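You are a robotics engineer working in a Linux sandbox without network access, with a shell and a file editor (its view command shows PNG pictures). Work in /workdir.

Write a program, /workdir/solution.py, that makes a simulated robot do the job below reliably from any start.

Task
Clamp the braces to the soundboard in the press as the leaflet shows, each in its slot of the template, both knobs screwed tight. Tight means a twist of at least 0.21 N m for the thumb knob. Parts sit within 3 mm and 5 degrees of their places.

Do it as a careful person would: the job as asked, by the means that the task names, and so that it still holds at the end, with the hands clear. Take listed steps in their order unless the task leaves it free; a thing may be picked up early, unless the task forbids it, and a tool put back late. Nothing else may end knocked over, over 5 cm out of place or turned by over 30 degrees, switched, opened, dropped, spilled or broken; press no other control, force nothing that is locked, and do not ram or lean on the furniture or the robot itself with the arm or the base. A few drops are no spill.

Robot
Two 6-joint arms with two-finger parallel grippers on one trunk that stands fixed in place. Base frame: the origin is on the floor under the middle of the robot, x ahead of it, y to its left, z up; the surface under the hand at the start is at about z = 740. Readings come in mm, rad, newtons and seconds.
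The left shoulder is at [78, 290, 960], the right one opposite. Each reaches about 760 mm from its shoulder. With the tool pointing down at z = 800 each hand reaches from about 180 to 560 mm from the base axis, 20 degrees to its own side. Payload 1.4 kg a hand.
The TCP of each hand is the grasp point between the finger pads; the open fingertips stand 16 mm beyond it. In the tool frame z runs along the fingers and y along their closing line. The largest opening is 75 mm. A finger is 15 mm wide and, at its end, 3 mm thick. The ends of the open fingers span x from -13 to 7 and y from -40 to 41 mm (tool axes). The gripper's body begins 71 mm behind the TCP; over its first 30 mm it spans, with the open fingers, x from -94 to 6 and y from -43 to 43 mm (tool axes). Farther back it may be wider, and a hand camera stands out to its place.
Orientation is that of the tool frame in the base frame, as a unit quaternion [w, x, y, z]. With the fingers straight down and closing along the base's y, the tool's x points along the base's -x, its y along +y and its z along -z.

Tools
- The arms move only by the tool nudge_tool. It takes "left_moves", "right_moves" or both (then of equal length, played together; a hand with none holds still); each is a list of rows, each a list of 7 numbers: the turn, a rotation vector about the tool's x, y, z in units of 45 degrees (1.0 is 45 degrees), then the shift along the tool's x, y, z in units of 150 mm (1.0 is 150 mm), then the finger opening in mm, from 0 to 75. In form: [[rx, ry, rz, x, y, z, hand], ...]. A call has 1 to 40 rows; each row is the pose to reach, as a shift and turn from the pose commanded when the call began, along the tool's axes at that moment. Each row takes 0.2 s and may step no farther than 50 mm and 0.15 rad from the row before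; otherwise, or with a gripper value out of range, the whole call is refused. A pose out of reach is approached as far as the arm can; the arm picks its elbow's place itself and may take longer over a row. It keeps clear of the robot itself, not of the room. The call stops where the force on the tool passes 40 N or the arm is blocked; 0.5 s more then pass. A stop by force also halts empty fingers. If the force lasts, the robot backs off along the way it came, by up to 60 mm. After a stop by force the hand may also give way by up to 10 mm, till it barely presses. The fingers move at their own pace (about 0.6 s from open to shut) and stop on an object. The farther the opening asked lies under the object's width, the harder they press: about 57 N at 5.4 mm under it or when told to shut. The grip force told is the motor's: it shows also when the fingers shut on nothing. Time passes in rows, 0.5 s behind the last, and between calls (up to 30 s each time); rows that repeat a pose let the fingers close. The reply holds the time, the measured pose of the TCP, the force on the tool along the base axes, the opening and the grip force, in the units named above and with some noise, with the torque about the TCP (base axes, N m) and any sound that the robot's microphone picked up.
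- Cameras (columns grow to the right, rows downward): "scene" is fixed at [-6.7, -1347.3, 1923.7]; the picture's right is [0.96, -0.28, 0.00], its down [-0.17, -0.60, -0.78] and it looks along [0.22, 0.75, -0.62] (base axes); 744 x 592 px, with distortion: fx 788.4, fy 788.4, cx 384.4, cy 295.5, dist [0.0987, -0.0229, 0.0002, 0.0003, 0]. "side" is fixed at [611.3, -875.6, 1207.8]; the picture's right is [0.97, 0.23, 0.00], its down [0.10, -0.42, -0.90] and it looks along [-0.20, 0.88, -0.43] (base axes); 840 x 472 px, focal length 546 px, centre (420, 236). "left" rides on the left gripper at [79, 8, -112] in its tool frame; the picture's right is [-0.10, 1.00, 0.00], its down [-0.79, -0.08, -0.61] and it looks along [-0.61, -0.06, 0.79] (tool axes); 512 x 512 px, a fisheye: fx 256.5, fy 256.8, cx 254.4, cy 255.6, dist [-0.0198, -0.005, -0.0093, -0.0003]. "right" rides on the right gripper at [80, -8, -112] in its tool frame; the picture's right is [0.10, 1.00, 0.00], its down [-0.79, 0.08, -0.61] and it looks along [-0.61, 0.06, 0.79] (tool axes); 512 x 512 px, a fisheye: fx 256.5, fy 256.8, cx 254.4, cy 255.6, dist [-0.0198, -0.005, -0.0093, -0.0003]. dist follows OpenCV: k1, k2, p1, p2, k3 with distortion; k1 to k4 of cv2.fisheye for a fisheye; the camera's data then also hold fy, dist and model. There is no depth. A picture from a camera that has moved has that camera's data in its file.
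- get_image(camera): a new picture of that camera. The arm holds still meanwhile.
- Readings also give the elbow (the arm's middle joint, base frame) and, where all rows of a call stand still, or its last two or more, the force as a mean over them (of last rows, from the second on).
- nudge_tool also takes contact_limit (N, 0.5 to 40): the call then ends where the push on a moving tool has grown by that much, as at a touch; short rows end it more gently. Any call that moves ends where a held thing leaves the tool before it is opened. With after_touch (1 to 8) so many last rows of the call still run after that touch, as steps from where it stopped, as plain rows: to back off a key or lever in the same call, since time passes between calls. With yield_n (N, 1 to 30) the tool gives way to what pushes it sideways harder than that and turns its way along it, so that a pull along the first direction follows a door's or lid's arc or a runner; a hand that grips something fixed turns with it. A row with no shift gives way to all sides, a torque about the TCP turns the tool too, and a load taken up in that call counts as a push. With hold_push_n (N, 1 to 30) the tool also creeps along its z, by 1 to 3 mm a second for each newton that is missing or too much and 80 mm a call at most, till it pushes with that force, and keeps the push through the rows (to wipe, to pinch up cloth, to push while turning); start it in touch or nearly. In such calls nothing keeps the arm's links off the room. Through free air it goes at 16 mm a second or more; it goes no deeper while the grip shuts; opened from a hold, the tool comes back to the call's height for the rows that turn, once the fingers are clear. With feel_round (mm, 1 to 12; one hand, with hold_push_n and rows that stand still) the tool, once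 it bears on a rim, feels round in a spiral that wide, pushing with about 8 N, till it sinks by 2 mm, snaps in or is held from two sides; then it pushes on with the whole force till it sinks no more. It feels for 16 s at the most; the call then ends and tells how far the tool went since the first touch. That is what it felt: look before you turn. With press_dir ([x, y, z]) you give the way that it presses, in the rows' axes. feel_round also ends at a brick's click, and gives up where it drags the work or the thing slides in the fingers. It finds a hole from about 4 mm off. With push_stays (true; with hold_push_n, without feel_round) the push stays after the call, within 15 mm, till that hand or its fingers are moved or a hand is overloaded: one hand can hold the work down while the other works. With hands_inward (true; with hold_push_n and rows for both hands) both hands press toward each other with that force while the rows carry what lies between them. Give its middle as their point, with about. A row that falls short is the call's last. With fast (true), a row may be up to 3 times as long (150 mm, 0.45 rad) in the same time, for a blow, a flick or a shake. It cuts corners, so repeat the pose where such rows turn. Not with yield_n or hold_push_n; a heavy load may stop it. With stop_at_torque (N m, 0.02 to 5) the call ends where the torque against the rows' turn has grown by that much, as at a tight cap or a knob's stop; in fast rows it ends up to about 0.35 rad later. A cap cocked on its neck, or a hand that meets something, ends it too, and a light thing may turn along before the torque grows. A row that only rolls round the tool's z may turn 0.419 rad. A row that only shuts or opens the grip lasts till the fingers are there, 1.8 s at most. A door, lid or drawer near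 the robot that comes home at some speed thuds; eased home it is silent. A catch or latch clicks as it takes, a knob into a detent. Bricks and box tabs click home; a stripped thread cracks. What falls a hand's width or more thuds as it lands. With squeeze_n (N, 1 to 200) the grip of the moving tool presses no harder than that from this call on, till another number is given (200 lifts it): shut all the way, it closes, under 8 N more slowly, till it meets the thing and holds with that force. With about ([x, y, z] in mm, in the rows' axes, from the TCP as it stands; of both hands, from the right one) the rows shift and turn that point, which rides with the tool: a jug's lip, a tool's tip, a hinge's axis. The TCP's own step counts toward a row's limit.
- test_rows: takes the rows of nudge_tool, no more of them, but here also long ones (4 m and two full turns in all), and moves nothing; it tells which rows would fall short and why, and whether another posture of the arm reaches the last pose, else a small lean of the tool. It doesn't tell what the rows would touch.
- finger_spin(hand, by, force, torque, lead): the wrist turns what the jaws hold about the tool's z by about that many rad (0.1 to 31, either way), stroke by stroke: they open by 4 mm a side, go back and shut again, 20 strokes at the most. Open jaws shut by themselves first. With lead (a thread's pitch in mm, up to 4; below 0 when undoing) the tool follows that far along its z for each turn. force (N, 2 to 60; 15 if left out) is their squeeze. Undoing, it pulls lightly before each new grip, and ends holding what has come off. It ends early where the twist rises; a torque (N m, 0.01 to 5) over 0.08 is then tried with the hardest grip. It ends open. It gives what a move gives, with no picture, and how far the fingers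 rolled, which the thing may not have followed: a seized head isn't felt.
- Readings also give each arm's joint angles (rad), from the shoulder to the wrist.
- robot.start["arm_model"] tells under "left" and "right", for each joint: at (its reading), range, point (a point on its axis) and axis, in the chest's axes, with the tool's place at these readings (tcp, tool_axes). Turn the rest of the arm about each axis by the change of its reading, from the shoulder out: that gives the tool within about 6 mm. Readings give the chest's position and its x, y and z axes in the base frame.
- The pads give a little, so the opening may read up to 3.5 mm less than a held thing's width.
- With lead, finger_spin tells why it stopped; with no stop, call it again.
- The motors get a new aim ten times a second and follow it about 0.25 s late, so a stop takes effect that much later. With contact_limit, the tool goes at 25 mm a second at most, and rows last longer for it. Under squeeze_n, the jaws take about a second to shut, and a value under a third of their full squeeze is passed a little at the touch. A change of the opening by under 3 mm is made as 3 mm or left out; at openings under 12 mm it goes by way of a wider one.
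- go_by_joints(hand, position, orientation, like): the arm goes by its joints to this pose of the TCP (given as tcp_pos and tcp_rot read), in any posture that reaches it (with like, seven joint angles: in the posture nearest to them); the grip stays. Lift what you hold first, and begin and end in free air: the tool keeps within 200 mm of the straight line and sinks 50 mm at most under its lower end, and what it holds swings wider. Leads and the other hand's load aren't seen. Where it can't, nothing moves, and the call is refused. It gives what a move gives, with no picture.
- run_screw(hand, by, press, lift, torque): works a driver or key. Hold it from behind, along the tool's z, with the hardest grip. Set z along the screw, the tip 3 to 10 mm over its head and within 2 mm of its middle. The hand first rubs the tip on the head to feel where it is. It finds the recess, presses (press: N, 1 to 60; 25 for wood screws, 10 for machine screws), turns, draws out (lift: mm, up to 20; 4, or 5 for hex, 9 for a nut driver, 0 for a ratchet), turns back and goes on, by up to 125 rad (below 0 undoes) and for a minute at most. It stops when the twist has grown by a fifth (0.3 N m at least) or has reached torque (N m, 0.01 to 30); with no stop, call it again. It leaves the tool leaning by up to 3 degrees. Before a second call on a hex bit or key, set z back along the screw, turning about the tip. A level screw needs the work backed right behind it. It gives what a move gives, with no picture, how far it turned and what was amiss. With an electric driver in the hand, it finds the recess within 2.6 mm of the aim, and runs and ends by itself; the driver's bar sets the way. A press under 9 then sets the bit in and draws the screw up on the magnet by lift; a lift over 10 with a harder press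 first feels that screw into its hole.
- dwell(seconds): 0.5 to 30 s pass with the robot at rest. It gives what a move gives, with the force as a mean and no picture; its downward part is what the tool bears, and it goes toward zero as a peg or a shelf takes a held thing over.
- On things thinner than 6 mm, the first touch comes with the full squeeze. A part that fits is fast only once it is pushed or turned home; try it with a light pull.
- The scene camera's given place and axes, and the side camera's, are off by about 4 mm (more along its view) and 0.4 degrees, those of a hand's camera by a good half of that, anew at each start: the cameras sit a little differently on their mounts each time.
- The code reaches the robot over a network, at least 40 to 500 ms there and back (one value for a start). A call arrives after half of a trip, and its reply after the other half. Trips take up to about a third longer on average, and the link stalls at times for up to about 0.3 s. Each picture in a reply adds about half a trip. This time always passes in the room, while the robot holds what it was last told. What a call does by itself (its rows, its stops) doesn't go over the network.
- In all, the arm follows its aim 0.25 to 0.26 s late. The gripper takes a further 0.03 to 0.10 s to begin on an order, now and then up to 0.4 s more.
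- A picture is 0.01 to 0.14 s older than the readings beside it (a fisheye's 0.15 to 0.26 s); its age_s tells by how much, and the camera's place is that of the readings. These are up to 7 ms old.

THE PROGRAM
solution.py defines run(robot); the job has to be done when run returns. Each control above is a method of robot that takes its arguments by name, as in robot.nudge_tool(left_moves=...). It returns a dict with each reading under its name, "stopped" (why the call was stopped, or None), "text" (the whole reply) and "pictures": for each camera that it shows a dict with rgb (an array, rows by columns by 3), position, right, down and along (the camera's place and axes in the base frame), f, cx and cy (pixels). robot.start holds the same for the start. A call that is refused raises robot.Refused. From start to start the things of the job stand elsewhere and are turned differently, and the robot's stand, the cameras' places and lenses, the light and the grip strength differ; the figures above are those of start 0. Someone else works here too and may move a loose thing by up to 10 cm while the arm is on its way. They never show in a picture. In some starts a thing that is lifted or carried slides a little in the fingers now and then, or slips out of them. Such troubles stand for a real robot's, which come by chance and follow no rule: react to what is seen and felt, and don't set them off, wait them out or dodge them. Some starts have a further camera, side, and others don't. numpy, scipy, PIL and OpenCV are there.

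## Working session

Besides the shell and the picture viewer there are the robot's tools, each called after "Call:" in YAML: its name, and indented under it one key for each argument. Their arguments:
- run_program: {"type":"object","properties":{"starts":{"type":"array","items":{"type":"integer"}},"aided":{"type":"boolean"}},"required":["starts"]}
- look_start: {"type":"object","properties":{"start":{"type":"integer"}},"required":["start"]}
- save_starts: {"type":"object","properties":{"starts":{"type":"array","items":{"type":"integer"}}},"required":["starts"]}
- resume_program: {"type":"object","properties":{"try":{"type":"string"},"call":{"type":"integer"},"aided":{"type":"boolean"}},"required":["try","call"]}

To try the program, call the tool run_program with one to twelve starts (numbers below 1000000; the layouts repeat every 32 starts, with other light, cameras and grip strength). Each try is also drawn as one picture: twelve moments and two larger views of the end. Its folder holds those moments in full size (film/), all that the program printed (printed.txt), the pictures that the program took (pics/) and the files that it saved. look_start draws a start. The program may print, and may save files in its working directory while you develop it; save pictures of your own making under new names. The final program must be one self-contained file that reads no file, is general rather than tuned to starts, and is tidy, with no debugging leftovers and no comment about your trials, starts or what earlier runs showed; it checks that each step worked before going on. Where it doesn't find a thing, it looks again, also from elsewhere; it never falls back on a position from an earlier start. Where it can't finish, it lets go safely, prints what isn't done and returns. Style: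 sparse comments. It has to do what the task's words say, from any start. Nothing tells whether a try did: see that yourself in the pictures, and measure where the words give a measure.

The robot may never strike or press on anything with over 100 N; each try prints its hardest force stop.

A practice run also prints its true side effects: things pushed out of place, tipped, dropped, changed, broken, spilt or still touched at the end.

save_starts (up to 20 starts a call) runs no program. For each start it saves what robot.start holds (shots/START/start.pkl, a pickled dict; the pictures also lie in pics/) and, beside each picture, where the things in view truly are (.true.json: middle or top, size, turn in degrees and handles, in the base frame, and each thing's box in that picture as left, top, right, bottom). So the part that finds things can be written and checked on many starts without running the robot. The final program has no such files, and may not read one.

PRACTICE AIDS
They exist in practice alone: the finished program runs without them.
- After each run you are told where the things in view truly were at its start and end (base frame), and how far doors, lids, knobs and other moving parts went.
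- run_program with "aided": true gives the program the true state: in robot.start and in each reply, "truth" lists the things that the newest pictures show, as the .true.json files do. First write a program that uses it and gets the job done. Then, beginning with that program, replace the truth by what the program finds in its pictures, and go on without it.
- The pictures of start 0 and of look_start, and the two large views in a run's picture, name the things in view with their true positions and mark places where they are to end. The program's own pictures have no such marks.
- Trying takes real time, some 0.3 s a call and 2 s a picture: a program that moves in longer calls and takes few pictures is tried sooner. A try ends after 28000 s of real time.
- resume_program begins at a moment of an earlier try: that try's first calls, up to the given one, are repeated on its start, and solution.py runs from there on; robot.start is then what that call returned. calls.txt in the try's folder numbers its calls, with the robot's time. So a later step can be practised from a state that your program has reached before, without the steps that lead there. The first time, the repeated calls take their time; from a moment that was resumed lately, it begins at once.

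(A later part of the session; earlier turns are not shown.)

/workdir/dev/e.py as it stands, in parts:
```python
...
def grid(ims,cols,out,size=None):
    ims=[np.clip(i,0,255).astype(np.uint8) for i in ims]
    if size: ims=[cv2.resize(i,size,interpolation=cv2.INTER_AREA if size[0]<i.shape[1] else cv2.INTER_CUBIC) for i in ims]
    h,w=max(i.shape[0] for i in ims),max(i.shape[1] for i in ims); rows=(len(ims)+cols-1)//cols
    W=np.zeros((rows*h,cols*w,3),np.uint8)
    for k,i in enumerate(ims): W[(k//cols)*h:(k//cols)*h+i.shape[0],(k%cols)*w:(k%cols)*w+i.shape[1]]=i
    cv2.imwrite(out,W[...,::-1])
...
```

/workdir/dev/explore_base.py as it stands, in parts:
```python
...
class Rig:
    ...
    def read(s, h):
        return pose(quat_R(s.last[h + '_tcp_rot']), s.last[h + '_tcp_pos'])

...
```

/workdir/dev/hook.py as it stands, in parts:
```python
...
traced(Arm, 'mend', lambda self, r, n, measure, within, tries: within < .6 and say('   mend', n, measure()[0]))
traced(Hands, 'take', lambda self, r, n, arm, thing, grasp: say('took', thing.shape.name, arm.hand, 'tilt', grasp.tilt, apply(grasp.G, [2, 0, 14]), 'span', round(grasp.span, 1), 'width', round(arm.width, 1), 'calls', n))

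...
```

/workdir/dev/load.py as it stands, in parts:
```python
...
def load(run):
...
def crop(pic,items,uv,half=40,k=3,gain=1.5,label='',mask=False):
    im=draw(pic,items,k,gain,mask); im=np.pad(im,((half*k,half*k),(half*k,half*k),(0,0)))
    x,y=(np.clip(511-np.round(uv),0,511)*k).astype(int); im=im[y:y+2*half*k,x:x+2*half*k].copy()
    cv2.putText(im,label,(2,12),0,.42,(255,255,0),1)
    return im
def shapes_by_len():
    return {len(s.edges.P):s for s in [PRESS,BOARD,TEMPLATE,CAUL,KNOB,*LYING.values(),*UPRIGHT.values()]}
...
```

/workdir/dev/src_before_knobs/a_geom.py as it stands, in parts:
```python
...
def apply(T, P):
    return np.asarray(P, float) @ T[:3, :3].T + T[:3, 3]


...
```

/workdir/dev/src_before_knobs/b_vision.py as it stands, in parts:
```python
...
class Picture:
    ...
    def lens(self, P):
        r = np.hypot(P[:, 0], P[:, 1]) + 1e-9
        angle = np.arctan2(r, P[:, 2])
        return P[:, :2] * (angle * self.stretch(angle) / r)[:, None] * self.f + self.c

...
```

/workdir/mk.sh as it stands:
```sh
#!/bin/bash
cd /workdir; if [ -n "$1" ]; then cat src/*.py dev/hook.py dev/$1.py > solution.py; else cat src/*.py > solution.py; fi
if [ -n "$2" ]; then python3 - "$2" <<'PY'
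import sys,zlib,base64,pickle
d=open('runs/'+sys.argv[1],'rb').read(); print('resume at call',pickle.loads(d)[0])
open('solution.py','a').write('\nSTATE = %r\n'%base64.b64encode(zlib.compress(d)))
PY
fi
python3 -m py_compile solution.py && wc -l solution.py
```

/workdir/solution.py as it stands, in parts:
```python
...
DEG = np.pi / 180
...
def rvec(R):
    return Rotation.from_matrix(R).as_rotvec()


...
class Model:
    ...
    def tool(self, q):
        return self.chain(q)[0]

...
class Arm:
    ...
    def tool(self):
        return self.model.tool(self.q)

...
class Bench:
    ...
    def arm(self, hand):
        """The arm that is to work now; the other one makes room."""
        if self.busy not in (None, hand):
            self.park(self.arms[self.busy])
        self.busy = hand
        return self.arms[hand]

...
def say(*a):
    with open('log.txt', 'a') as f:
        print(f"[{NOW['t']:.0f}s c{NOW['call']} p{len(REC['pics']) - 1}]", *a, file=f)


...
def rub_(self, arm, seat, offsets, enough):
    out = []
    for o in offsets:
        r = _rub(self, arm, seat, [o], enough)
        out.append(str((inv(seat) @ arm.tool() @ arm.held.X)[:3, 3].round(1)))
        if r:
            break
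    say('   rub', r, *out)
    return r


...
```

Call:
run_program:
  starts: [5,20,24,12,25,16,13,8,10,2,4,19]
  aided: true

```text
start 5: the program ran to its end; ended at 141 s after 66 calls; force stops 0; side effects: press top is still touched; picture: runs/024_start5/film.png
truly, at the start (base frame, mm): spruce soundboard middle [540.0, 373.0, 765.0], turned 179.0 degrees; orange template middle [464.0, -202.0, 767.0], turned -180.0 degrees; cross brace middle [420.0, -296.0, 748.0], turned 6.0 degrees; cross brace middle [557.0, -489.0, 748.0], turned -129.0 degrees; tail block middle [712.0, -337.0, 748.0], turned 11.0 degrees; fan brace middle [650.0, -159.0, 748.0], turned -88.0 degrees; fan brace middle [549.0, -413.0, 743.0], turned 14.0 degrees; fan brace middle [392.0, -448.0, 748.0], turned 170.0 degrees; clear caul middle [358.0, 38.0, 757.0], turned -94.0 degrees; thumb knob middle [317.0, 381.0, 748.0], turned -120.0 degrees; thumb knob middle [345.0, 264.0, 748.0], turned 141.0 degrees; press base middle [535.0, 40.0, 774.0], turned -90.0 degrees; brace holder middle [454.0, -352.0, 743.0], turned -90.0 degrees; template rest middle [449.0, -201.0, 752.0], turned -90.0 degrees; soundboard rest middle [525.0, 373.0, 752.0], turned -91.0 degrees
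truly, at the end (base frame, mm): spruce soundboard middle [535.0, 40.0, 806.0], turned -90.0 degrees; orange template middle [464.0, -202.0, 767.0], turned -180.0 degrees; cross brace middle [420.0, -296.0, 748.0], turned 6.0 degrees; cross brace middle [557.0, -489.0, 748.0], turned -129.0 degrees; tail block middle [712.0, -337.0, 748.0], turned 11.0 degrees; fan brace middle [650.0, -159.0, 748.0], turned -88.0 degrees; fan brace middle [549.0, -413.0, 743.0], turned 14.0 degrees; fan brace middle [392.0, -448.0, 748.0], turned 170.0 degrees; clear caul middle [358.0, 38.0, 757.0], turned -94.0 degrees; thumb knob middle [317.0, 381.0, 748.0], turned -120.0 degrees; thumb knob middle [345.0, 264.0, 748.0], turned 141.0 degrees; press base middle [535.0, 40.0, 774.0], turned -90.0 degrees; soundboard rest middle [525.0, 373.0, 752.0], turned -91.0 degrees; brace holder middle [454.0, -352.0, 743.0], turned -90.0 degrees; template rest middle [449.0, -201.0, 752.0], turned -90.0 degrees; leaflet middle [799.0, -44.0, 873.0], turned -98.0 degrees
crash

start 20: the program ran to its end; ended at 120 s after 74 calls; force stops 0; side effects: press top is still touched; picture: runs/024_start20/film.png
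truly, at the start (base frame, mm): spruce soundboard middle [435.0, 298.0, 765.0], turned -169.0 degrees; orange template middle [514.0, -258.0, 767.0], turned 180.0 degrees; cross brace middle [286.0, -502.0, 748.0], turned -54.0 degrees; cross brace middle [282.0, -259.0, 748.0], turned 150.0 degrees; tail block middle [591.0, -454.0, 748.0], turned -71.0 degrees; fan brace middle [479.0, -555.0, 748.0], turned -165.0 degrees; fan brace middle [500.0, -462.0, 743.0], turned -14.0 degrees; fan brace middle [663.0, -307.0, 748.0], turned 32.0 degrees; clear caul middle [292.0, -16.0, 757.0], turned 79.0 degrees; thumb knob middle [576.0, 228.0, 748.0], turned 136.0 degrees; thumb knob middle [273.0, 298.0, 748.0], turned -49.0 degrees; brace holder middle [404.0, -402.0, 743.0], turned -90.0 degrees; template rest middle [499.0, -257.0, 752.0], turned -90.0 degrees; press base middle [485.0, -10.0, 774.0], turned -90.0 degrees; soundboard rest middle [420.0, 295.0, 752.0], turned -79.0 degrees
truly, at the end (base frame, mm): spruce soundboard middle [484.0, -9.0, 801.0], turned -90.0 degrees; orange template middle [514.0, -258.0, 767.0], turned 180.0 degrees; cross brace middle [286.0, -502.0, 748.0], turned -54.0 degrees; cross brace middle [282.0, -259.0, 748.0], turned 150.0 degrees; tail block middle [591.0, -454.0, 748.0], turned -71.0 degrees; fan brace middle [479.0, -555.0, 748.0], turned -165.0 degrees; fan brace middle [500.0, -462.0, 743.0], turned -14.0 degrees; fan brace middle [663.0, -307.0, 748.0], turned 32.0 degrees; clear caul middle [292.0, -16.0, 757.0], turned 79.0 degrees; thumb knob middle [576.0, 228.0, 748.0], turned 136.0 degrees; thumb knob middle [273.0, 298.0, 748.0], turned -49.0 degrees; press base middle [485.0, -10.0, 774.0], turned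 -90.0 degrees; soundboard rest middle [421.0, 295.0, 752.0], turned -79.0 degrees; brace holder middle [404.0, -402.0, 743.0], turned -90.0 degrees; leaflet middle [748.0, 121.0, 873.0], turned -79.0 degrees; template rest middle [499.0, -257.0, 752.0], turned -90.0 degrees
crash

start 24: the program ran to its end; ended at 141 s after 79 calls; force stops 0; side effects: press top is still touched; picture: runs/024_start24/film.png
truly, at the start (base frame, mm): spruce soundboard middle [462.0, 227.0, 765.0], turned 173.0 degrees; orange template middle [450.0, -332.0, 767.0], turned -172.0 degrees; cross brace middle [391.0, -580.0, 748.0], turned -98.0 degrees; cross brace middle [323.0, -564.0, 748.0], turned -77.0 degrees; tail block middle [527.0, -567.0, 748.0], turned 69.0 degrees; fan brace middle [532.0, -254.0, 748.0], turned 4.0 degrees; fan brace middle [425.0, -506.0, 748.0], turned -13.0 degrees; fan brace middle [602.0, -517.0, 743.0], turned 160.0 degrees; clear caul middle [363.0, -71.0, 757.0], turned -93.0 degrees; thumb knob middle [353.0, 389.0, 748.0], turned 43.0 degrees; thumb knob middle [605.0, 424.0, 748.0], turned 150.0 degrees; template rest middle [435.0, -334.0, 752.0], turned -82.0 degrees; soundboard rest middle [447.0, 229.0, 752.0], turned -97.0 degrees; brace holder middle [454.0, -452.0, 743.0], turned -90.0 degrees; press base middle [535.0, -60.0, 774.0], turned -90.0 degrees
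truly, at the end (base frame, mm): spruce soundboard middle [536.0, -60.0, 810.0], turned -91.0 degrees; orange template middle [450.0, -332.0, 767.0], turned -172.0 degrees; cross brace middle [391.0, -580.0, 748.0], turned -98.0 degrees; cross brace middle [323.0, -564.0, 748.0], turned -77.0 degrees; tail block middle [527.0, -567.0, 748.0], turned 69.0 degrees; fan brace middle [532.0, -254.0, 748.0], turned 4.0 degrees; fan brace middle [425.0, -506.0, 748.0], turned -13.0 degrees; fan brace middle [602.0, -517.0, 743.0], turned 160.0 degrees; clear caul middle [363.0, -71.0, 757.0], turned -93.0 degrees; thumb knob middle [605.0, 424.0, 748.0], turned 150.0 degrees; press base middle [535.0, -60.0, 774.0], turned -90.0 degrees; soundboard rest middle [447.0, 229.0, 752.0], turned -97.0 degrees; brace holder middle [454.0, -452.0, 743.0], turned -90.0 degrees; leaflet middle [753.0, -122.0, 873.0], turned -91.0 degrees; template rest middle [435.0, -334.0, 752.0], turned -82.0 degrees
crash

start 12: the program ran to its end; ended at 158 s after 94 calls; force stops 0; side effects: press top is still touched; picture: runs/024_start12/film.png
truly, at the start (base frame, mm): spruce soundboard middle [395.0, 212.0, 765.0], turned 179.0 degrees; orange template middle [410.0, -319.0, 767.0], turned 180.0 degrees; cross brace middle [287.0, -243.0, 748.0], turned -5.0 degrees; cross brace middle [707.0, -438.0, 748.0], turned 103.0 degrees; tail block middle [509.0, -562.0, 748.0], turned -68.0 degrees; fan brace middle [416.0, -530.0, 748.0], turned 152.0 degrees; fan brace middle [261.0, -361.0, 748.0], turned -104.0 degrees; fan brace middle [561.0, -409.0, 748.0], turned -24.0 degrees; clear caul middle [314.0, -55.0, 757.0], turned -93.0 degrees; thumb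 knob middle [477.0, 412.0, 748.0], turned 31.0 degrees; thumb knob middle [543.0, 199.0, 748.0], turned 21.0 degrees; template rest middle [395.0, -318.0, 752.0], turned -90.0 degrees; brace holder middle [404.0, -452.0, 743.0], turned -90.0 degrees; soundboard rest middle [380.0, 212.0, 752.0], turned -91.0 degrees; press base middle [485.0, -60.0, 774.0], turned -90.0 degrees
truly, at the end (base frame, mm): spruce soundboard middle [484.0, -60.0, 806.0], turned -90.0 degrees; orange template middle [410.0, -319.0, 767.0], turned 180.0 degrees; cross brace middle [287.0, -243.0, 748.0], turned -5.0 degrees; cross brace middle [707.0, -438.0, 748.0], turned 103.0 degrees; tail block middle [509.0, -562.0, 748.0], turned -68.0 degrees; fan brace middle [416.0, -530.0, 748.0], turned 152.0 degrees; fan brace middle [261.0, -361.0, 748.0], turned -104.0 degrees; fan brace middle [561.0, -409.0, 748.0], turned -24.0 degrees; clear caul middle [314.0, -55.0, 757.0], turned -93.0 degrees; thumb knob middle [477.0, 412.0, 748.0], turned 31.0 degrees; thumb knob middle [543.0, 199.0, 748.0], turned 21.0 degrees; press base middle [485.0, -60.0, 774.0], turned -90.0 degrees; soundboard rest middle [380.0, 212.0, 752.0], turned -90.0 degrees; brace holder middle [404.0, -452.0, 743.0], turned -90.0 degrees; leaflet middle [742.0, 55.0, 873.0], turned -99.0 degrees; template rest middle [395.0, -318.0, 752.0], turned -90.0 degrees
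crash

start 25: the program ran to its end; ended at 136 s after 81 calls; force stops 0; side effects: press top is still touched; picture: runs/024_start25/film.png
truly, at the start (base frame, mm): spruce soundboard middle [401.0, 191.0, 765.0], turned 170.0 degrees; orange template middle [460.0, -369.0, 767.0], turned 180.0 degrees; cross brace middle [307.0, -328.0, 748.0], turned 149.0 degrees; cross brace middle [668.0, -577.0, 748.0], turned 80.0 degrees; tail block middle [474.0, -575.0, 748.0], turned 136.0 degrees; fan brace middle [425.0, -644.0, 748.0], turned 49.0 degrees; fan brace middle [637.0, -337.0, 748.0], turned 77.0 degrees; fan brace middle [388.0, -450.0, 748.0], turned 11.0 degrees; clear caul middle [374.0, -119.0, 757.0], turned -91.0 degrees; thumb knob middle [284.0, -118.0, 748.0], turned 97.0 degrees; thumb knob middle [574.0, 346.0, 748.0], turned -125.0 degrees; soundboard rest middle [386.0, 193.0, 752.0], turned -100.0 degrees; template rest middle [445.0, -368.0, 752.0], turned -90.0 degrees; press base middle [535.0, -110.0, 774.0], turned -90.0 degrees; brace holder middle [454.0, -502.0, 743.0], turned -90.0 degrees
truly, at the end (base frame, mm): spruce soundboard middle [537.0, -111.0, 810.0], turned -92.0 degrees; orange template middle [460.0, -369.0, 767.0], turned 180.0 degrees; cross brace middle [307.0, -328.0, 748.0], turned 149.0 degrees; cross brace middle [668.0, -577.0, 748.0], turned 80.0 degrees; tail block middle [474.0, -575.0, 748.0], turned 136.0 degrees; fan brace middle [425.0, -644.0, 748.0], turned 49.0 degrees; fan brace middle [637.0, -337.0, 748.0], turned 77.0 degrees; fan brace middle [388.0, -450.0, 748.0], turned 11.0 degrees; clear caul middle [374.0, -119.0, 757.0], turned -91.0 degrees; thumb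 knob middle [284.0, -118.0, 748.0], turned 97.0 degrees; thumb knob middle [574.0, 346.0, 748.0], turned -125.0 degrees; press base middle [535.0, -110.0, 774.0], turned -90.0 degrees; soundboard rest middle [386.0, 193.0, 752.0], turned -100.0 degrees; brace holder middle [454.0, -502.0, 743.0], turned -90.0 degrees; template rest middle [445.0, -368.0, 752.0], turned -90.0 degrees; leaflet middle [784.0, -161.0, 873.0], turned -86.0 degrees
crash

start 16: the program ran to its end; ended at 134 s after 75 calls; force stops 0; side effects: press top is still touched; picture: runs/024_start16/film.png
truly, at the start (base frame, mm): spruce soundboard middle [522.0, 282.0, 765.0], turned 174.0 degrees; orange template middle [440.0, -278.0, 767.0], turned 177.0 degrees; cross brace middle [459.0, -562.0, 748.0], turned 20.0 degrees; cross brace middle [515.0, -216.0, 748.0], turned 179.0 degrees; tail block middle [646.0, -497.0, 748.0], turned 115.0 degrees; fan brace middle [456.0, -495.0, 748.0], turned -173.0 degrees; fan brace middle [749.0, -224.0, 748.0], turned 61.0 degrees; fan brace middle [368.0, -482.0, 748.0], turned 51.0 degrees; clear caul middle [337.0, -6.0, 757.0], turned -91.0 degrees; thumb knob middle [542.0, 431.0, 748.0], turned 0.0 degrees; thumb knob middle [384.0, 475.0, 748.0], turned 61.0 degrees; brace holder middle [454.0, -402.0, 743.0], turned -90.0 degrees; soundboard rest middle [507.0, 283.0, 752.0], turned -96.0 degrees; template rest middle [425.0, -277.0, 752.0], turned -93.0 degrees
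truly, at the end (base frame, mm): spruce soundboard middle [535.0, -9.0, 805.0], turned -90.0 degrees; orange template middle [440.0, -278.0, 767.0], turned 177.0 degrees; cross brace middle [459.0, -562.0, 748.0], turned 20.0 degrees; cross brace middle [515.0, -216.0, 748.0], turned 179.0 degrees; tail block middle [646.0, -497.0, 748.0], turned 115.0 degrees; fan brace middle [456.0, -495.0, 748.0], turned -173.0 degrees; fan brace middle [749.0, -224.0, 748.0], turned 61.0 degrees; fan brace middle [368.0, -482.0, 748.0], turned 51.0 degrees; clear caul middle [337.0, -6.0, 757.0], turned -91.0 degrees; thumb knob middle [542.0, 431.0, 748.0], turned 0.0 degrees; thumb knob middle [384.0, 475.0, 748.0], turned 61.0 degrees; press base middle [535.0, -10.0, 774.0], turned -90.0 degrees; soundboard rest middle [507.0, 283.0, 752.0], turned -96.0 degrees; brace holder middle [454.0, -402.0, 743.0], turned -90.0 degrees; leaflet middle [810.0, 41.0, 873.0], turned -90.0 degrees; template rest middle [425.0, -277.0, 752.0], turned -93.0 degrees
crash

start 13: the program ran to its end; ended at 131 s after 69 calls; force stops 0; side effects: press top is still touched; picture: runs/024_start13/film.png
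truly, at the start (base frame, mm): spruce soundboard middle [505.0, 266.0, 765.0], turned -178.0 degrees; orange template middle [510.0, -269.0, 767.0], turned 180.0 degrees; cross brace middle [652.0, -300.0, 748.0], turned 81.0 degrees; cross brace middle [481.0, -533.0, 748.0], turned -37.0 degrees; tail block middle [355.0, -488.0, 748.0], turned -89.0 degrees; fan brace middle [715.0, -429.0, 748.0], turned -100.0 degrees; fan brace middle [517.0, -423.0, 752.0], turned 0.0 degrees; fan brace middle [712.0, -261.0, 748.0], turned -42.0 degrees; clear caul middle [389.0, -31.0, 757.0], turned -90.0 degrees; thumb knob middle [651.0, 396.0, 748.0], turned 118.0 degrees; thumb knob middle [534.0, 376.0, 748.0], turned 45.0 degrees; soundboard rest middle [490.0, 265.0, 752.0], turned -88.0 degrees; brace holder middle [504.0, -402.0, 743.0], turned -90.0 degrees; template rest middle [495.0, -268.0, 752.0], turned -90.0 degrees
truly, at the end (base frame, mm): spruce soundboard middle [585.0, -11.0, 811.0], turned -91.0 degrees; orange template middle [510.0, -269.0, 767.0], turned 180.0 degrees; cross brace middle [652.0, -300.0, 748.0], turned 81.0 degrees; cross brace middle [481.0, -533.0, 748.0], turned -37.0 degrees; tail block middle [355.0, -488.0, 748.0], turned -89.0 degrees; fan brace middle [715.0, -429.0, 748.0], turned -100.0 degrees; fan brace middle [517.0, -423.0, 752.0], turned 0.0 degrees; fan brace middle [712.0, -261.0, 748.0], turned -42.0 degrees; clear caul middle [389.0, -31.0, 757.0], turned -90.0 degrees; thumb knob middle [651.0, 396.0, 748.0], turned 118.0 degrees; thumb knob middle [534.0, 376.0, 748.0], turned 45.0 degrees; press base middle [585.0, -10.0, 774.0], turned -90.0 degrees; soundboard rest middle [490.0, 265.0, 752.0], turned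 -88.0 degrees; leaflet middle [841.0, 113.0, 873.0], turned -82.0 degrees; brace holder middle [504.0, -402.0, 743.0], turned -90.0 degrees; template rest middle [495.0, -268.0, 752.0], turned -90.0 degrees
crash

start 8: the program ran to its end; ended at 146 s after 72 calls; force stops 0; side effects: press top is still touched; picture: runs/024_start8/film.png
truly, at the start (base frame, mm): spruce soundboard middle [503.0, 285.0, 765.0], turned -179.0 degrees; orange template middle [503.0, -283.0, 767.0], turned 179.0 degrees; cross brace middle [335.0, -238.0, 748.0], turned 92.0 degrees; cross brace middle [438.0, -491.0, 748.0], turned -173.0 degrees; tail block middle [654.0, -333.0, 748.0], turned 14.0 degrees; fan brace middle [719.0, -224.0, 748.0], turned -127.0 degrees; fan brace middle [387.0, -458.0, 748.0], turned -177.0 degrees; fan brace middle [738.0, -417.0, 748.0], turned -175.0 degrees; clear caul middle [387.0, -3.0, 757.0], turned -91.0 degrees; thumb knob middle [725.0, 181.0, 748.0], turned -42.0 degrees; thumb knob middle [420.0, 440.0, 748.0], turned 54.0 degrees; soundboard rest middle [488.0, 285.0, 752.0], turned -89.0 degrees; brace holder middle [504.0, -402.0, 743.0], turned -90.0 degrees; template rest middle [488.0, -282.0, 752.0], turned -91.0 degrees
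truly, at the end (base frame, mm): spruce soundboard middle [585.0, -10.0, 804.0], turned -90.0 degrees; orange template middle [503.0, -283.0, 767.0], turned 179.0 degrees; cross brace middle [335.0, -238.0, 748.0], turned 92.0 degrees; cross brace middle [438.0, -491.0, 748.0], turned -173.0 degrees; tail block middle [654.0, -333.0, 748.0], turned 14.0 degrees; fan brace middle [719.0, -224.0, 748.0], turned -127.0 degrees; fan brace middle [387.0, -458.0, 748.0], turned -177.0 degrees; fan brace middle [738.0, -417.0, 748.0], turned -175.0 degrees; clear caul middle [387.0, -3.0, 757.0], turned -91.0 degrees; thumb knob middle [725.0, 181.0, 748.0], turned -42.0 degrees; thumb knob middle [420.0, 440.0, 748.0], turned 54.0 degrees; press base middle [585.0, -10.0, 774.0], turned -90.0 degrees; soundboard rest middle [488.0, 285.0, 752.0], turned -89.0 degrees; brace holder middle [504.0, -402.0, 743.0], turned -90.0 degrees; template rest middle [488.0, -282.0, 752.0], turned -91.0 degrees; leaflet middle [893.0, -69.0, 873.0], turned -86.0 degrees
crash

start 10: the program ran to its end; ended at 140 s after 72 calls; force stops 0; side effects: press top is still touched; picture: runs/024_start10/film.png
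truly, at the start (base frame, mm): spruce soundboard middle [362.0, 376.0, 765.0], turned -179.0 degrees; orange template middle [444.0, -159.0, 767.0], turned -179.0 degrees; cross brace middle [309.0, -428.0, 748.0], turned -77.0 degrees; cross brace middle [272.0, -201.0, 748.0], turned -97.0 degrees; tail block middle [632.0, -276.0, 748.0], turned 113.0 degrees; fan brace middle [398.0, -400.0, 748.0], turned -17.0 degrees; fan brace middle [534.0, -443.0, 748.0], turned -98.0 degrees; fan brace middle [591.0, -396.0, 748.0], turned 113.0 degrees; clear caul middle [311.0, 97.0, 757.0], turned -89.0 degrees; thumb knob middle [541.0, 569.0, 748.0], turned -124.0 degrees; thumb knob middle [442.0, 620.0, 748.0], turned -137.0 degrees; press base middle [485.0, 90.0, 774.0], turned -90.0 degrees; soundboard rest middle [347.0, 375.0, 752.0], turned -89.0 degrees; brace holder middle [404.0, -302.0, 743.0], turned -90.0 degrees; template rest middle [429.0, -159.0, 752.0], turned -89.0 degrees
truly, at the end (base frame, mm): spruce soundboard middle [486.0, 90.0, 808.0], turned -90.0 degrees; orange template middle [444.0, -159.0, 767.0], turned -179.0 degrees; cross brace middle [309.0, -428.0, 748.0], turned -77.0 degrees; cross brace middle [272.0, -201.0, 748.0], turned -97.0 degrees; tail block middle [632.0, -276.0, 748.0], turned 113.0 degrees; fan brace middle [398.0, -400.0, 748.0], turned -17.0 degrees; fan brace middle [534.0, -443.0, 748.0], turned -98.0 degrees; fan brace middle [591.0, -396.0, 748.0], turned 113.0 degrees; clear caul middle [311.0, 97.0, 757.0], turned -89.0 degrees; thumb knob middle [541.0, 569.0, 748.0], turned -124.0 degrees; thumb knob middle [442.0, 620.0, 748.0], turned -137.0 degrees; press base middle [485.0, 90.0, 774.0],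 turned -90.0 degrees; leaflet middle [759.0, 7.0, 873.0], turned -94.0 degrees; brace holder middle [404.0, -302.0, 743.0], turned -90.0 degrees; template rest middle [429.0, -159.0, 752.0], turned -89.0 degrees; soundboard rest middle [347.0, 375.0, 752.0], turned -89.0 degrees
crash

start 2: the program ran to its end; ended at 99 s after 57 calls; force stops 0; side effects: press top is still touched; picture: runs/024_start2/film.png
truly, at the start (base frame, mm): spruce soundboard middle [343.0, 318.0, 765.0], turned 178.0 degrees; orange template middle [410.0, -219.0, 767.0], turned 180.0 degrees; cross brace middle [622.0, -290.0, 748.0], turned 20.0 degrees; cross brace middle [237.0, -64.0, 748.0], turned 93.0 degrees; tail block middle [284.0, -465.0, 748.0], turned 162.0 degrees; fan brace middle [498.0, -524.0, 748.0], turned -139.0 degrees; fan brace middle [422.0, -455.0, 748.0], turned -165.0 degrees; fan brace middle [483.0, -299.0, 748.0], turned -177.0 degrees; clear caul middle [319.0, 37.0, 757.0], turned -87.0 degrees; thumb knob middle [578.0, 394.0, 748.0], turned -170.0 degrees; thumb knob middle [471.0, 542.0, 748.0], turned 97.0 degrees; press base middle [485.0, 40.0, 774.0], turned -90.0 degrees; soundboard rest middle [328.0, 319.0, 752.0], turned -92.0 degrees; brace holder middle [404.0, -352.0, 743.0], turned -90.0 degrees; template rest middle [395.0, -218.0, 752.0], turned -90.0 degrees; leaflet middle [736.0, -19.0, 873.0], turned -99.0 degrees
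truly, at the end (base frame, mm): spruce soundboard middle [484.0, 41.0, 802.0], turned -90.0 degrees; orange template middle [410.0, -219.0, 767.0], turned 180.0 degrees; cross brace middle [622.0, -290.0, 748.0], turned 20.0 degrees; cross brace middle [237.0, -64.0, 748.0], turned 93.0 degrees; tail block middle [284.0, -465.0, 748.0], turned 162.0 degrees; fan brace middle [498.0, -524.0, 748.0], turned -139.0 degrees; fan brace middle [422.0, -455.0, 748.0], turned -165.0 degrees; fan brace middle [483.0, -299.0, 748.0], turned -177.0 degrees; clear caul middle [319.0, 37.0, 757.0], turned -87.0 degrees; thumb knob middle [578.0, 394.0, 748.0], turned -170.0 degrees; thumb knob middle [471.0, 542.0, 748.0], turned 97.0 degrees; press base middle [485.0, 40.0, 774.0], turned -90.0 degrees; leaflet middle [736.0, -19.0, 873.0], turned -99.0 degrees; brace holder middle [404.0, -352.0, 743.0], turned -90.0 degrees; soundboard rest middle [329.0, 319.0, 752.0], turned -92.0 degrees; template rest middle [395.0, -218.0, 752.0], turned -90.0 degrees
crash

start 4: the program ran to its end; ended at 118 s after 67 calls; force stops 0; side effects: press top is still touched; picture: runs/024_start4/film.png
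truly, at the start (base frame, mm): spruce soundboard middle [567.0, 320.0, 765.0], turned -176.0 degrees; orange template middle [510.0, -219.0, 767.0], turned 180.0 degrees; cross brace middle [472.0, -457.0, 748.0], turned -96.0 degrees; cross brace middle [398.0, -472.0, 748.0], turned 100.0 degrees; tail block middle [751.0, -240.0, 748.0], turned 97.0 degrees; fan brace middle [544.0, -301.0, 748.0], turned -5.0 degrees; fan brace middle [550.0, -456.0, 748.0], turned -107.0 degrees; fan brace middle [683.0, -476.0, 748.0], turned 21.0 degrees; clear caul middle [390.0, 33.0, 757.0], turned -86.0 degrees; thumb knob middle [402.0, 511.0, 748.0], turned 130.0 degrees; thumb knob middle [529.0, 460.0, 748.0], turned -121.0 degrees; brace holder middle [504.0, -352.0, 743.0], turned -90.0 degrees; soundboard rest middle [552.0, 319.0, 752.0], turned -86.0 degrees; template rest middle [495.0, -218.0, 752.0], turned -90.0 degrees
truly, at the end (base frame, mm): spruce soundboard middle [584.0, 40.0, 810.0], turned -92.0 degrees; orange template middle [510.0, -219.0, 767.0], turned 180.0 degrees; cross brace middle [472.0, -457.0, 748.0], turned -96.0 degrees; cross brace middle [398.0, -472.0, 748.0], turned 100.0 degrees; tail block middle [751.0, -240.0, 748.0], turned 97.0 degrees; fan brace middle [544.0, -301.0, 748.0], turned -5.0 degrees; fan brace middle [550.0, -456.0, 748.0], turned -107.0 degrees; fan brace middle [683.0, -476.0, 748.0], turned 21.0 degrees; clear caul middle [390.0, 33.0, 757.0], turned -86.0 degrees; thumb knob middle [402.0, 511.0, 748.0], turned 130.0 degrees; thumb knob middle [529.0, 460.0, 748.0], turned -121.0 degrees; press base middle [585.0, 40.0, 774.0], turned -90.0 degrees; soundboard rest middle [552.0, 319.0, 752.0], turned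 -86.0 degrees; leaflet middle [860.0, 54.0, 873.0], turned -99.0 degrees; brace holder middle [504.0, -352.0, 743.0], turned -90.0 degrees; template rest middle [495.0, -218.0, 752.0], turned -90.0 degrees
crash

start 19: the program ran to its end; ended at 135 s after 74 calls; force stops 0; side effects: press top is still touched; picture: runs/024_start19/film.png
truly, at the start (base frame, mm): spruce soundboard middle [418.0, 219.0, 765.0], turned 179.0 degrees; orange template middle [449.0, -311.0, 767.0], turned 179.0 degrees; cross brace middle [414.0, -568.0, 748.0], turned 97.0 degrees; cross brace middle [332.0, -526.0, 748.0], turned -155.0 degrees; tail block middle [593.0, -280.0, 748.0], turned -98.0 degrees; fan brace middle [578.0, -555.0, 748.0], turned -46.0 degrees; fan brace middle [499.0, -582.0, 748.0], turned -86.0 degrees; fan brace middle [612.0, -375.0, 748.0], turned 169.0 degrees; clear caul middle [341.0, -57.0, 757.0], turned -92.0 degrees; thumb knob middle [356.0, 142.0, 748.0], turned 128.0 degrees; thumb knob middle [410.0, 408.0, 748.0], turned -104.0 degrees; template rest middle [434.0, -311.0, 752.0], turned -91.0 degrees; soundboard rest middle [403.0, 219.0, 752.0], turned -91.0 degrees; press base middle [535.0, -60.0, 774.0], turned -90.0 degrees; brace holder middle [454.0, -452.0, 743.0], turned -90.0 degrees
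truly, at the end (base frame, mm): spruce soundboard middle [537.0, -62.0, 811.0], turned -92.0 degrees; orange template middle [449.0, -311.0, 767.0], turned 179.0 degrees; cross brace middle [414.0, -568.0, 748.0], turned 97.0 degrees; cross brace middle [332.0, -526.0, 748.0], turned -155.0 degrees; tail block middle [593.0, -280.0, 748.0], turned -98.0 degrees; fan brace middle [578.0, -555.0, 748.0], turned -46.0 degrees; fan brace middle [499.0, -582.0, 748.0], turned -86.0 degrees; fan brace middle [612.0, -375.0, 748.0], turned 169.0 degrees; clear caul middle [341.0, -57.0, 757.0], turned -92.0 degrees; thumb knob middle [356.0, 142.0, 748.0], turned 128.0 degrees; thumb knob middle [410.0, 408.0, 748.0], turned -104.0 degrees; press base middle [535.0, -60.0, 774.0], turned -90.0 degrees; soundboard rest middle [403.0, 219.0, 752.0], turned -91.0 degrees; brace holder middle [454.0, -452.0, 743.0], turned -90.0 degrees; leaflet middle [801.0, -45.0, 873.0], turned -73.0 degrees; template rest middle [434.0, -311.0, 752.0], turned -91.0 degrees
crash
```

```bash
cd /workdir && tail -4 runs/024_start5/log.txt; python3 - <<'E'
s=open('dev/x7.py').read()
s=s.replace("    out = []\n    for o in offsets:","    out, r = [], False\n    for o in offsets:").replace("    say('   rub', r, *out)","    out and say('   rub', r, *out)")
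open('dev/x7.py','w').write(s)
E
./mk.sh x7; python3 -m pyflakes solution.py 2>&1 | head; python3 -m pylint --version 2>&1 | head -1
```

```text
                  ^
UnboundLocalError: cannot access local variable 'r' where it is not associated with a value

[140s c66 p20] ## crash
1943 solution.py
python3.13: No module named pyflakes
python3.13: No module named pylint
```

Call:
run_program:
  starts: [24,25,16]
  aided: true

```text
start 24: the program ran to its end; ended at 129 s after 71 calls; force stops 0; side effects: press top is still touched; picture: runs/025_start24/film.png
truly, at the start (base frame, mm): spruce soundboard middle [462.0, 227.0, 765.0], turned 173.0 degrees; orange template middle [450.0, -332.0, 767.0], turned -172.0 degrees; cross brace middle [391.0, -580.0, 748.0], turned -98.0 degrees; cross brace middle [323.0, -564.0, 748.0], turned -77.0 degrees; tail block middle [527.0, -567.0, 748.0], turned 69.0 degrees; fan brace middle [532.0, -254.0, 748.0], turned 4.0 degrees; fan brace middle [425.0, -506.0, 748.0], turned -13.0 degrees; fan brace middle [602.0, -517.0, 743.0], turned 160.0 degrees; clear caul middle [363.0, -71.0, 757.0], turned -93.0 degrees; thumb knob middle [353.0, 389.0, 748.0], turned 43.0 degrees; thumb knob middle [605.0, 424.0, 748.0], turned 150.0 degrees; template rest middle [435.0, -334.0, 752.0], turned -82.0 degrees; soundboard rest middle [447.0, 229.0, 752.0], turned -97.0 degrees; brace holder middle [454.0, -452.0, 743.0], turned -90.0 degrees; press base middle [535.0, -60.0, 774.0], turned -90.0 degrees
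truly, at the end (base frame, mm): spruce soundboard middle [537.0, -63.0, 811.0], turned -92.0 degrees; orange template middle [450.0, -332.0, 767.0], turned -172.0 degrees; cross brace middle [391.0, -580.0, 748.0], turned -98.0 degrees; cross brace middle [323.0, -564.0, 748.0], turned -77.0 degrees; tail block middle [527.0, -567.0, 748.0], turned 69.0 degrees; fan brace middle [532.0, -254.0, 748.0], turned 4.0 degrees; fan brace middle [425.0, -506.0, 748.0], turned -13.0 degrees; fan brace middle [602.0, -517.0, 743.0], turned 160.0 degrees; clear caul middle [363.0, -71.0, 757.0], turned -93.0 degrees; thumb knob middle [605.0, 424.0, 748.0], turned 150.0 degrees; press base middle [535.0, -60.0, 774.0], turned -90.0 degrees; soundboard rest middle [447.0, 229.0, 752.0], turned -97.0 degrees; leaflet middle [753.0, -122.0, 873.0], turned -91.0 degrees; brace holder middle [454.0, -452.0, 743.0], turned -90.0 degrees; template rest middle [435.0, -334.0, 752.0], turned -82.0 degrees
crash

start 25: the program ran to its end; ended at 134 s after 80 calls; force stops 0; side effects: press top is still touched; picture: runs/025_start25/film.png
truly, at the start (base frame, mm): spruce soundboard middle [401.0, 191.0, 765.0], turned 170.0 degrees; orange template middle [460.0, -369.0, 767.0], turned 180.0 degrees; cross brace middle [307.0, -328.0, 748.0], turned 149.0 degrees; cross brace middle [668.0, -577.0, 748.0], turned 80.0 degrees; tail block middle [474.0, -575.0, 748.0], turned 136.0 degrees; fan brace middle [425.0, -644.0, 748.0], turned 49.0 degrees; fan brace middle [637.0, -337.0, 748.0], turned 77.0 degrees; fan brace middle [388.0, -450.0, 748.0], turned 11.0 degrees; clear caul middle [374.0, -119.0, 757.0], turned -91.0 degrees; thumb knob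 middle [284.0, -118.0, 748.0], turned 97.0 degrees; thumb knob middle [574.0, 346.0, 748.0], turned -125.0 degrees; soundboard rest middle [386.0, 193.0, 752.0], turned -100.0 degrees; template rest middle [445.0, -368.0, 752.0], turned -90.0 degrees; press base middle [535.0, -110.0, 774.0], turned -90.0 degrees; brace holder middle [454.0, -502.0, 743.0], turned -90.0 degrees
truly, at the end (base frame, mm): spruce soundboard middle [535.0, -110.0, 810.0], turned -92.0 degrees; orange template middle [460.0, -369.0, 767.0], turned 180.0 degrees; cross brace middle [307.0, -328.0, 748.0], turned 149.0 degrees; cross brace middle [668.0, -577.0, 748.0], turned 80.0 degrees; tail block middle [474.0, -575.0, 748.0], turned 136.0 degrees; fan brace middle [425.0, -644.0, 748.0], turned 49.0 degrees; fan brace middle [637.0, -337.0, 748.0], turned 77.0 degrees; fan brace middle [388.0, -450.0, 748.0], turned 11.0 degrees; clear caul middle [374.0, -119.0, 757.0], turned -91.0 degrees; thumb knob middle [284.0, -118.0, 748.0], turned 97.0 degrees; thumb knob middle [574.0, 346.0, 748.0], turned -125.0 degrees; press base middle [535.0, -110.0, 774.0], turned -90.0 degrees; soundboard rest middle [386.0, 193.0, 752.0], turned -100.0 degrees; brace holder middle [454.0, -502.0, 743.0], turned -90.0 degrees; template rest middle [445.0, -368.0, 752.0], turned -90.0 degrees; leaflet middle [784.0, -161.0, 873.0], turned -86.0 degrees
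crash

start 16: the program ran to its end; ended at 144 s after 83 calls; force stops 0; side effects: press top is still touched; picture: runs/025_start16/film.png
truly, at the start (base frame, mm): spruce soundboard middle [522.0, 282.0, 765.0], turned 174.0 degrees; orange template middle [440.0, -278.0, 767.0], turned 177.0 degrees; cross brace middle [459.0, -562.0, 748.0], turned 20.0 degrees; cross brace middle [515.0, -216.0, 748.0], turned 179.0 degrees; tail block middle [646.0, -497.0, 748.0], turned 115.0 degrees; fan brace middle [456.0, -495.0, 748.0], turned -173.0 degrees; fan brace middle [749.0, -224.0, 748.0], turned 61.0 degrees; fan brace middle [368.0, -482.0, 748.0], turned 51.0 degrees; clear caul middle [337.0, -6.0, 757.0], turned -91.0 degrees; thumb knob middle [542.0, 431.0, 748.0], turned 0.0 degrees; thumb knob middle [384.0, 475.0, 748.0], turned 61.0 degrees; brace holder middle [454.0, -402.0, 743.0], turned -90.0 degrees; soundboard rest middle [507.0, 283.0, 752.0], turned -96.0 degrees; template rest middle [425.0, -277.0, 752.0], turned -93.0 degrees
truly, at the end (base frame, mm): spruce soundboard middle [535.0, -9.0, 806.0], turned -90.0 degrees; orange template middle [440.0, -278.0, 767.0], turned 177.0 degrees; cross brace middle [459.0, -562.0, 748.0], turned 20.0 degrees; cross brace middle [515.0, -216.0, 748.0], turned 179.0 degrees; tail block middle [646.0, -497.0, 748.0], turned 115.0 degrees; fan brace middle [456.0, -495.0, 748.0], turned -173.0 degrees; fan brace middle [749.0, -224.0, 748.0], turned 61.0 degrees; fan brace middle [368.0, -482.0, 748.0], turned 51.0 degrees; clear caul middle [337.0, -6.0, 757.0], turned -91.0 degrees; thumb knob middle [542.0, 431.0, 748.0], turned 0.0 degrees; thumb knob middle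 [384.0, 475.0, 748.0], turned 61.0 degrees; press base middle [535.0, -10.0, 774.0], turned -90.0 degrees; soundboard rest middle [507.0, 283.0, 752.0], turned -96.0 degrees; brace holder middle [454.0, -402.0, 743.0], turned -90.0 degrees; leaflet middle [810.0, 41.0, 873.0], turned -90.0 degrees; template rest middle [425.0, -277.0, 752.0], turned -93.0 degrees
crash
```

```bash
cd /workdir && tail -7 runs/025_start16/log.txt; grep -n -A12 "^def rub_" dev/x7.py
```

```text
    ~~~~~~~~^^^^^^^^^^^^^^^^^^^^^^^^^^^^^^^^^
  File "solution.py", line 1885, in rub_
    say('   rub', r, *out)
                  ^
UnboundLocalError: cannot access local variable 'r' where it is not associated with a value

[144s c83 p22] ## crash
```

```bash
cd /workdir && python3 - <<'E'
s=open('dev/hook.py').read()
a="    out = []\n    for o in offsets:"; assert a in s
s=s.replace(a,"    out, r = [], False\n    for o in offsets:").replace("    say('   rub', r, *out)","    out and say('   rub', r, *out)")
a="lambda self, r, n, arm, thing, grasp: say('took', "; assert a in s
s=s.replace(a,"lambda self, r, n, arm, thing, grasp, *a: say('took', f'@{arm.tool()[0, 3]:.0f},{arm.tool()[1, 3]:.0f} lean {np.linalg.norm(rvec(grasp.A[:3, :3] @ grasp.G[:3, :3].T)) / DEG:.0f}', ")
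open('dev/hook.py','w').write(s)
E
./mk.sh x7; grep -n -A11 "^def rub_" solution.py; echo "LAST = 9" >> solution.py
```

```text
1943 solution.py
1878:def rub_(self, arm, seat, offsets, enough):
1879-    out, r = [], False
1880-    for o in offsets:
1881-        r = _rub(self, arm, seat, [o], enough)
1882-        out.append(str((inv(seat) @ arm.tool() @ arm.held.X)[:3, 3].round(1)))
1883-        if r:
1884-            break
1885-    out and say('   rub', r, *out)
1886-    return r
1887-
1888-
1889-Hands.rub = rub_
```

Call:
run_program:
  starts: [24]
  aided: true

```text
start 24: the program ran to its end; ended at 678 s after 397 calls; force stops 0; side effects: none; picture: runs/026_start24/film.png
truly, at the start (base frame, mm): spruce soundboard middle [462.0, 227.0, 765.0], turned 173.0 degrees; orange template middle [450.0, -332.0, 767.0], turned -172.0 degrees; cross brace middle [391.0, -580.0, 748.0], turned -98.0 degrees; cross brace middle [323.0, -564.0, 748.0], turned -77.0 degrees; tail block middle [527.0, -567.0, 748.0], turned 69.0 degrees; fan brace middle [532.0, -254.0, 748.0], turned 4.0 degrees; fan brace middle [425.0, -506.0, 748.0], turned -13.0 degrees; fan brace middle [602.0, -517.0, 743.0], turned 160.0 degrees; clear caul middle [363.0, -71.0, 757.0], turned -93.0 degrees; thumb knob middle [353.0, 389.0, 748.0], turned 43.0 degrees; thumb knob middle [605.0, 424.0, 748.0], turned 150.0 degrees; template rest middle [435.0, -334.0, 752.0], turned -82.0 degrees; soundboard rest middle [447.0, 229.0, 752.0], turned -97.0 degrees; brace holder middle [454.0, -452.0, 743.0], turned -90.0 degrees; press base middle [535.0, -60.0, 774.0], turned -90.0 degrees
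truly, at the end (base frame, mm): spruce soundboard middle [535.0, -60.0, 765.0], turned -90.0 degrees; orange template middle [536.0, -60.0, 770.0], turned -90.0 degrees; cross brace middle [536.0, -50.0, 774.0], turned 0.0 degrees; cross brace middle [535.0, 28.0, 774.0], turned 0.0 degrees; tail block middle [527.0, -567.0, 748.0], turned 69.0 degrees; fan brace middle [536.0, -105.0, 774.0], turned 90.0 degrees; fan brace middle [570.0, -104.0, 774.0], turned 97.0 degrees; fan brace middle [502.0, -104.0, 774.0], turned -98.0 degrees; clear caul middle [363.0, -71.0, 757.0], turned -93.0 degrees; thumb knob middle [353.0, 389.0, 748.0], turned 43.0 degrees; thumb knob middle [605.0, 424.0, 748.0], turned 150.0 degrees; brace holder middle [454.0, -452.0, 743.0], turned -90.0 degrees; template rest middle [435.0, -334.0, 752.0], turned -82.0 degrees; soundboard rest middle [447.0, 229.0, 752.0], turned -97.0 degrees
left: [] real 544
```

```bash
cd /workdir && grep -E "took|sound|stood|put|proud|##|done" runs/026_start24/log.txt | cut -c1-210; awk '/took.*soundboard/,/done the template/' runs/026_start24/log.txt | grep -E "keys|rub" | cut -c1-130 | head -24
```

```text
[52s c29 p11] done finding the press real 34
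[70s c37 p14] done finding the plates real 44
[90s c48 p16] took @500,259 lean 0 soundboard left tilt 15 [36.11 36.92 -3.27] span 30.6 width 30.7 calls 10
[104s c56 p16] put [  0.     0.    -0.12 429.13 232.21 764.  ]
[121s c66 p18] took @521,244 lean 0 soundboard left tilt 30 [91.96 16.73 -2.27] span 52.0 width 51.1 calls 10
[182s c111 p32] proud soundboard [ 0.33 -0.19] [0.92, 0.8, 0.39, 0.43, 0.28] [([535, -60, 765], -90, 0)]
[182s c111 p32] done the soundboard real 126
[200s c121 p34] took @381,-312 lean 0 template right tilt 15 [-62.    32.     1.23] span 55.8 width 54.2 calls 9
[259s c164 p49] proud template [0.27 0.37] [0.98, 0.96, 0.22, 0.28, 0.24] [([536, -60, 770], -90, 0)]
[259s c164 p49] done the template real 196
[290s c186 p58] took @315,-551 lean 0 cross brace right tilt 30 [15.    0.   12.73] span 9.0 width 7.8 calls 8
[328s c210 p64] proud cross brace [-0.48 -0.06] [0.98, 1.0, 0.95, 0.95, 0.87] [([534, 28, 774], 0, 0)]
[328s c210 p64] done cross brace 1 real 245
[349s c221 p67] took @386,-582 lean 0 cross brace right tilt 25 [ 0.    0.   12.43] span 9.0 width 7.8 calls 9
[403s c250 p72] proud cross brace [0.39 0.05] [0.97, 1.0, 0.94, 0.87, 0.75] [([536, -49, 774], 0, 0), ([534, 28, 774], 0, 0)]
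[403s c250 p72] done cross brace 2 real 308
[424s c262 p75] took @423,-509 lean 0 fan brace right tilt 25 [ 0.    0.   12.43] span 68.0 width 67.0 calls 10
[440s c270 p77]    sound [ 1.97 -0.3  -3.15]
[500s c295 p81] proud fan brace [0.23 0.17] [0.87, 0.95, 0.92, 0.93, 0.54] [([570, -104, 774], 97, 0)]
[500s c295 p81] done fan brace 1 real 410
[514s c305 p84] took @527,-259 lean 0 fan brace right tilt 20 [ 0.    0.   12.09] span 7.0 width 5.9 calls 8
[546s c323 p89] proud fan brace [-1.08 -0.78] [0.93, 0.79, 0.79, 0.68, 0.59] [([536, -105, 774], 90, 0), ([570, -104, 774], 97, 0)]
[546s c323 p89] done fan brace 2 real 449
[571s c336 p92] took @583,-517 lean 0 fan brace right tilt 30 [10.    0.    5.73] span 16.0 width 14.9 calls 11
[583s c342 p92] put [   0.      0.      3.14  324.   -536.    740.  ]
[599s c352 p94] took @327,-530 lean 0 fan brace right tilt 45 [0.   0.   6.45] span 68.0 width 66.7 calls 10
[612s c358 p94] put [  -0.     -1.96    2.46  356.   -276.59  747.81]
[617s c360 p95] stood 16 [([536, -105, 774], 90, 0), ([570, -104, 774], 97, 0), ([362, -279, 748], -180, 180)]
[628s c368 p97] took @355,-282 lean 0 fan brace right tilt 15 [ 0.    0.   11.73] span 7.0 width 5.9 calls 8
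[668s c393 p103] proud fan brace [-0.16 -0.18] [0.86, 0.53, 0.44, 0.53, 0.45] [([536, -105, 774], 90, 0), ([570, -104, 774], 97, 0), ([502, -104, 774], -98, 180)]
[668s c393 p103] done fan brace 3 real 540
[678s c397 p103] ## left: [] real 544
[142s c80 p22]    keys [-0.42 -0.98  0.86 -0.41 -1.18  3.76] shares [0.89, 0.89]
[144s c82 p23]    keys [ -0.58  -0.94   1.2    0.17  -2.97 -18.38] shares [0.54, 0.8, 0.89]
[144s c82 p23]    rub True [-0.2 -2.  -8.6]
[144s c83 p24]    keys [ -0.59  -3.05   1.24   0.26  -0.49 -19.7 ] shares [0.97, 0.89]
[144s c83 p24]    rub True [-0.2 -1.8 -9.2]
[144s c84 p25]    keys [ -0.63  -3.09   1.22   0.22  -0.46 -19.7 ] shares [0.97, 0.89]
[167s c101 p29]    keys [-0.88 -1.06  4.97 -0.87 -0.36  2.72] shares [0.97, 0.9]
[170s c103 p30]    keys [ 0.25  1.06 -3.55  0.28  0.73 -7.96] shares [0.97, 0.9]
[173s c105 p31]    keys [-0.71  0.41 19.62 -0.71  0.23 19.41] shares [0.96, 0.9]
[220s c136 p38]    keys [-0.63 -1.08  0.98 -0.56 -2.39  6.69] shares [0.9, 0.99]
[223s c138 p39]    keys [-0.65  0.69 -7.92 -0.56 -0.83 -1.18] shares [0.93, 0.98]
[223s c138 p39]    rub True [-0.6 -0.1 -4.5]
[223s c139 p40]    keys [-0.69  0.6  -7.87 -0.6  -0.79 -1.16] shares [0.95, 0.99]
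[223s c139 p40]    rub True [-0.6 -0.1 -4.5]
[223s c140 p41]    keys [-0.65  0.62 -7.89 -0.56 -0.8  -1.17] shares [0.93, 0.98]
[237s c152 p45]    keys [ 0.78 -0.93  1.94  0.83 -2.53  6.72] shares [0.92, 0.98]
[240s c154 p46]    keys [ -0.19   0.42 -12.13  -0.11  -0.    -5.43] shares [0.94, 0.98]
[243s c156 p47]    keys [ 0.95  0.45 24.    0.95 -0.61 24.02] shares [0.93, 0.83]
[250s c158 p48]    keys [-0.47  0.15 19.41 -0.47 -0.73 19.71] shares [0.93, 0.97]
```

```bash
cd /workdir && cat > /tmp/a.py <<'E'
exec(open('/workdir/dev/load.py').read())
R,get=load('026_start24'); S=shapes_by_len(); out=[]
for i in (90,91,93,94,95,96,83,74):
    pic=get(i); F=[f for f in pic.meta['fits'] if f['E'] in S and S[f['E']].name=='fan brace']
    f=min(F,key=lambda f:np.linalg.norm(pic.lens(f['C'][None,:3,3])[0]-256)) if i in (90,95) else F[0]
    out.append(crop(pic,[],pic.lens(apply(f['C'],[[0,0,4]]))[0],48,4,1.6,f'{i} {f["share"]:.2f}'))
grid(out,4,'v1.png')
E
python3 /tmp/a.py
```

```text
(no output)
```

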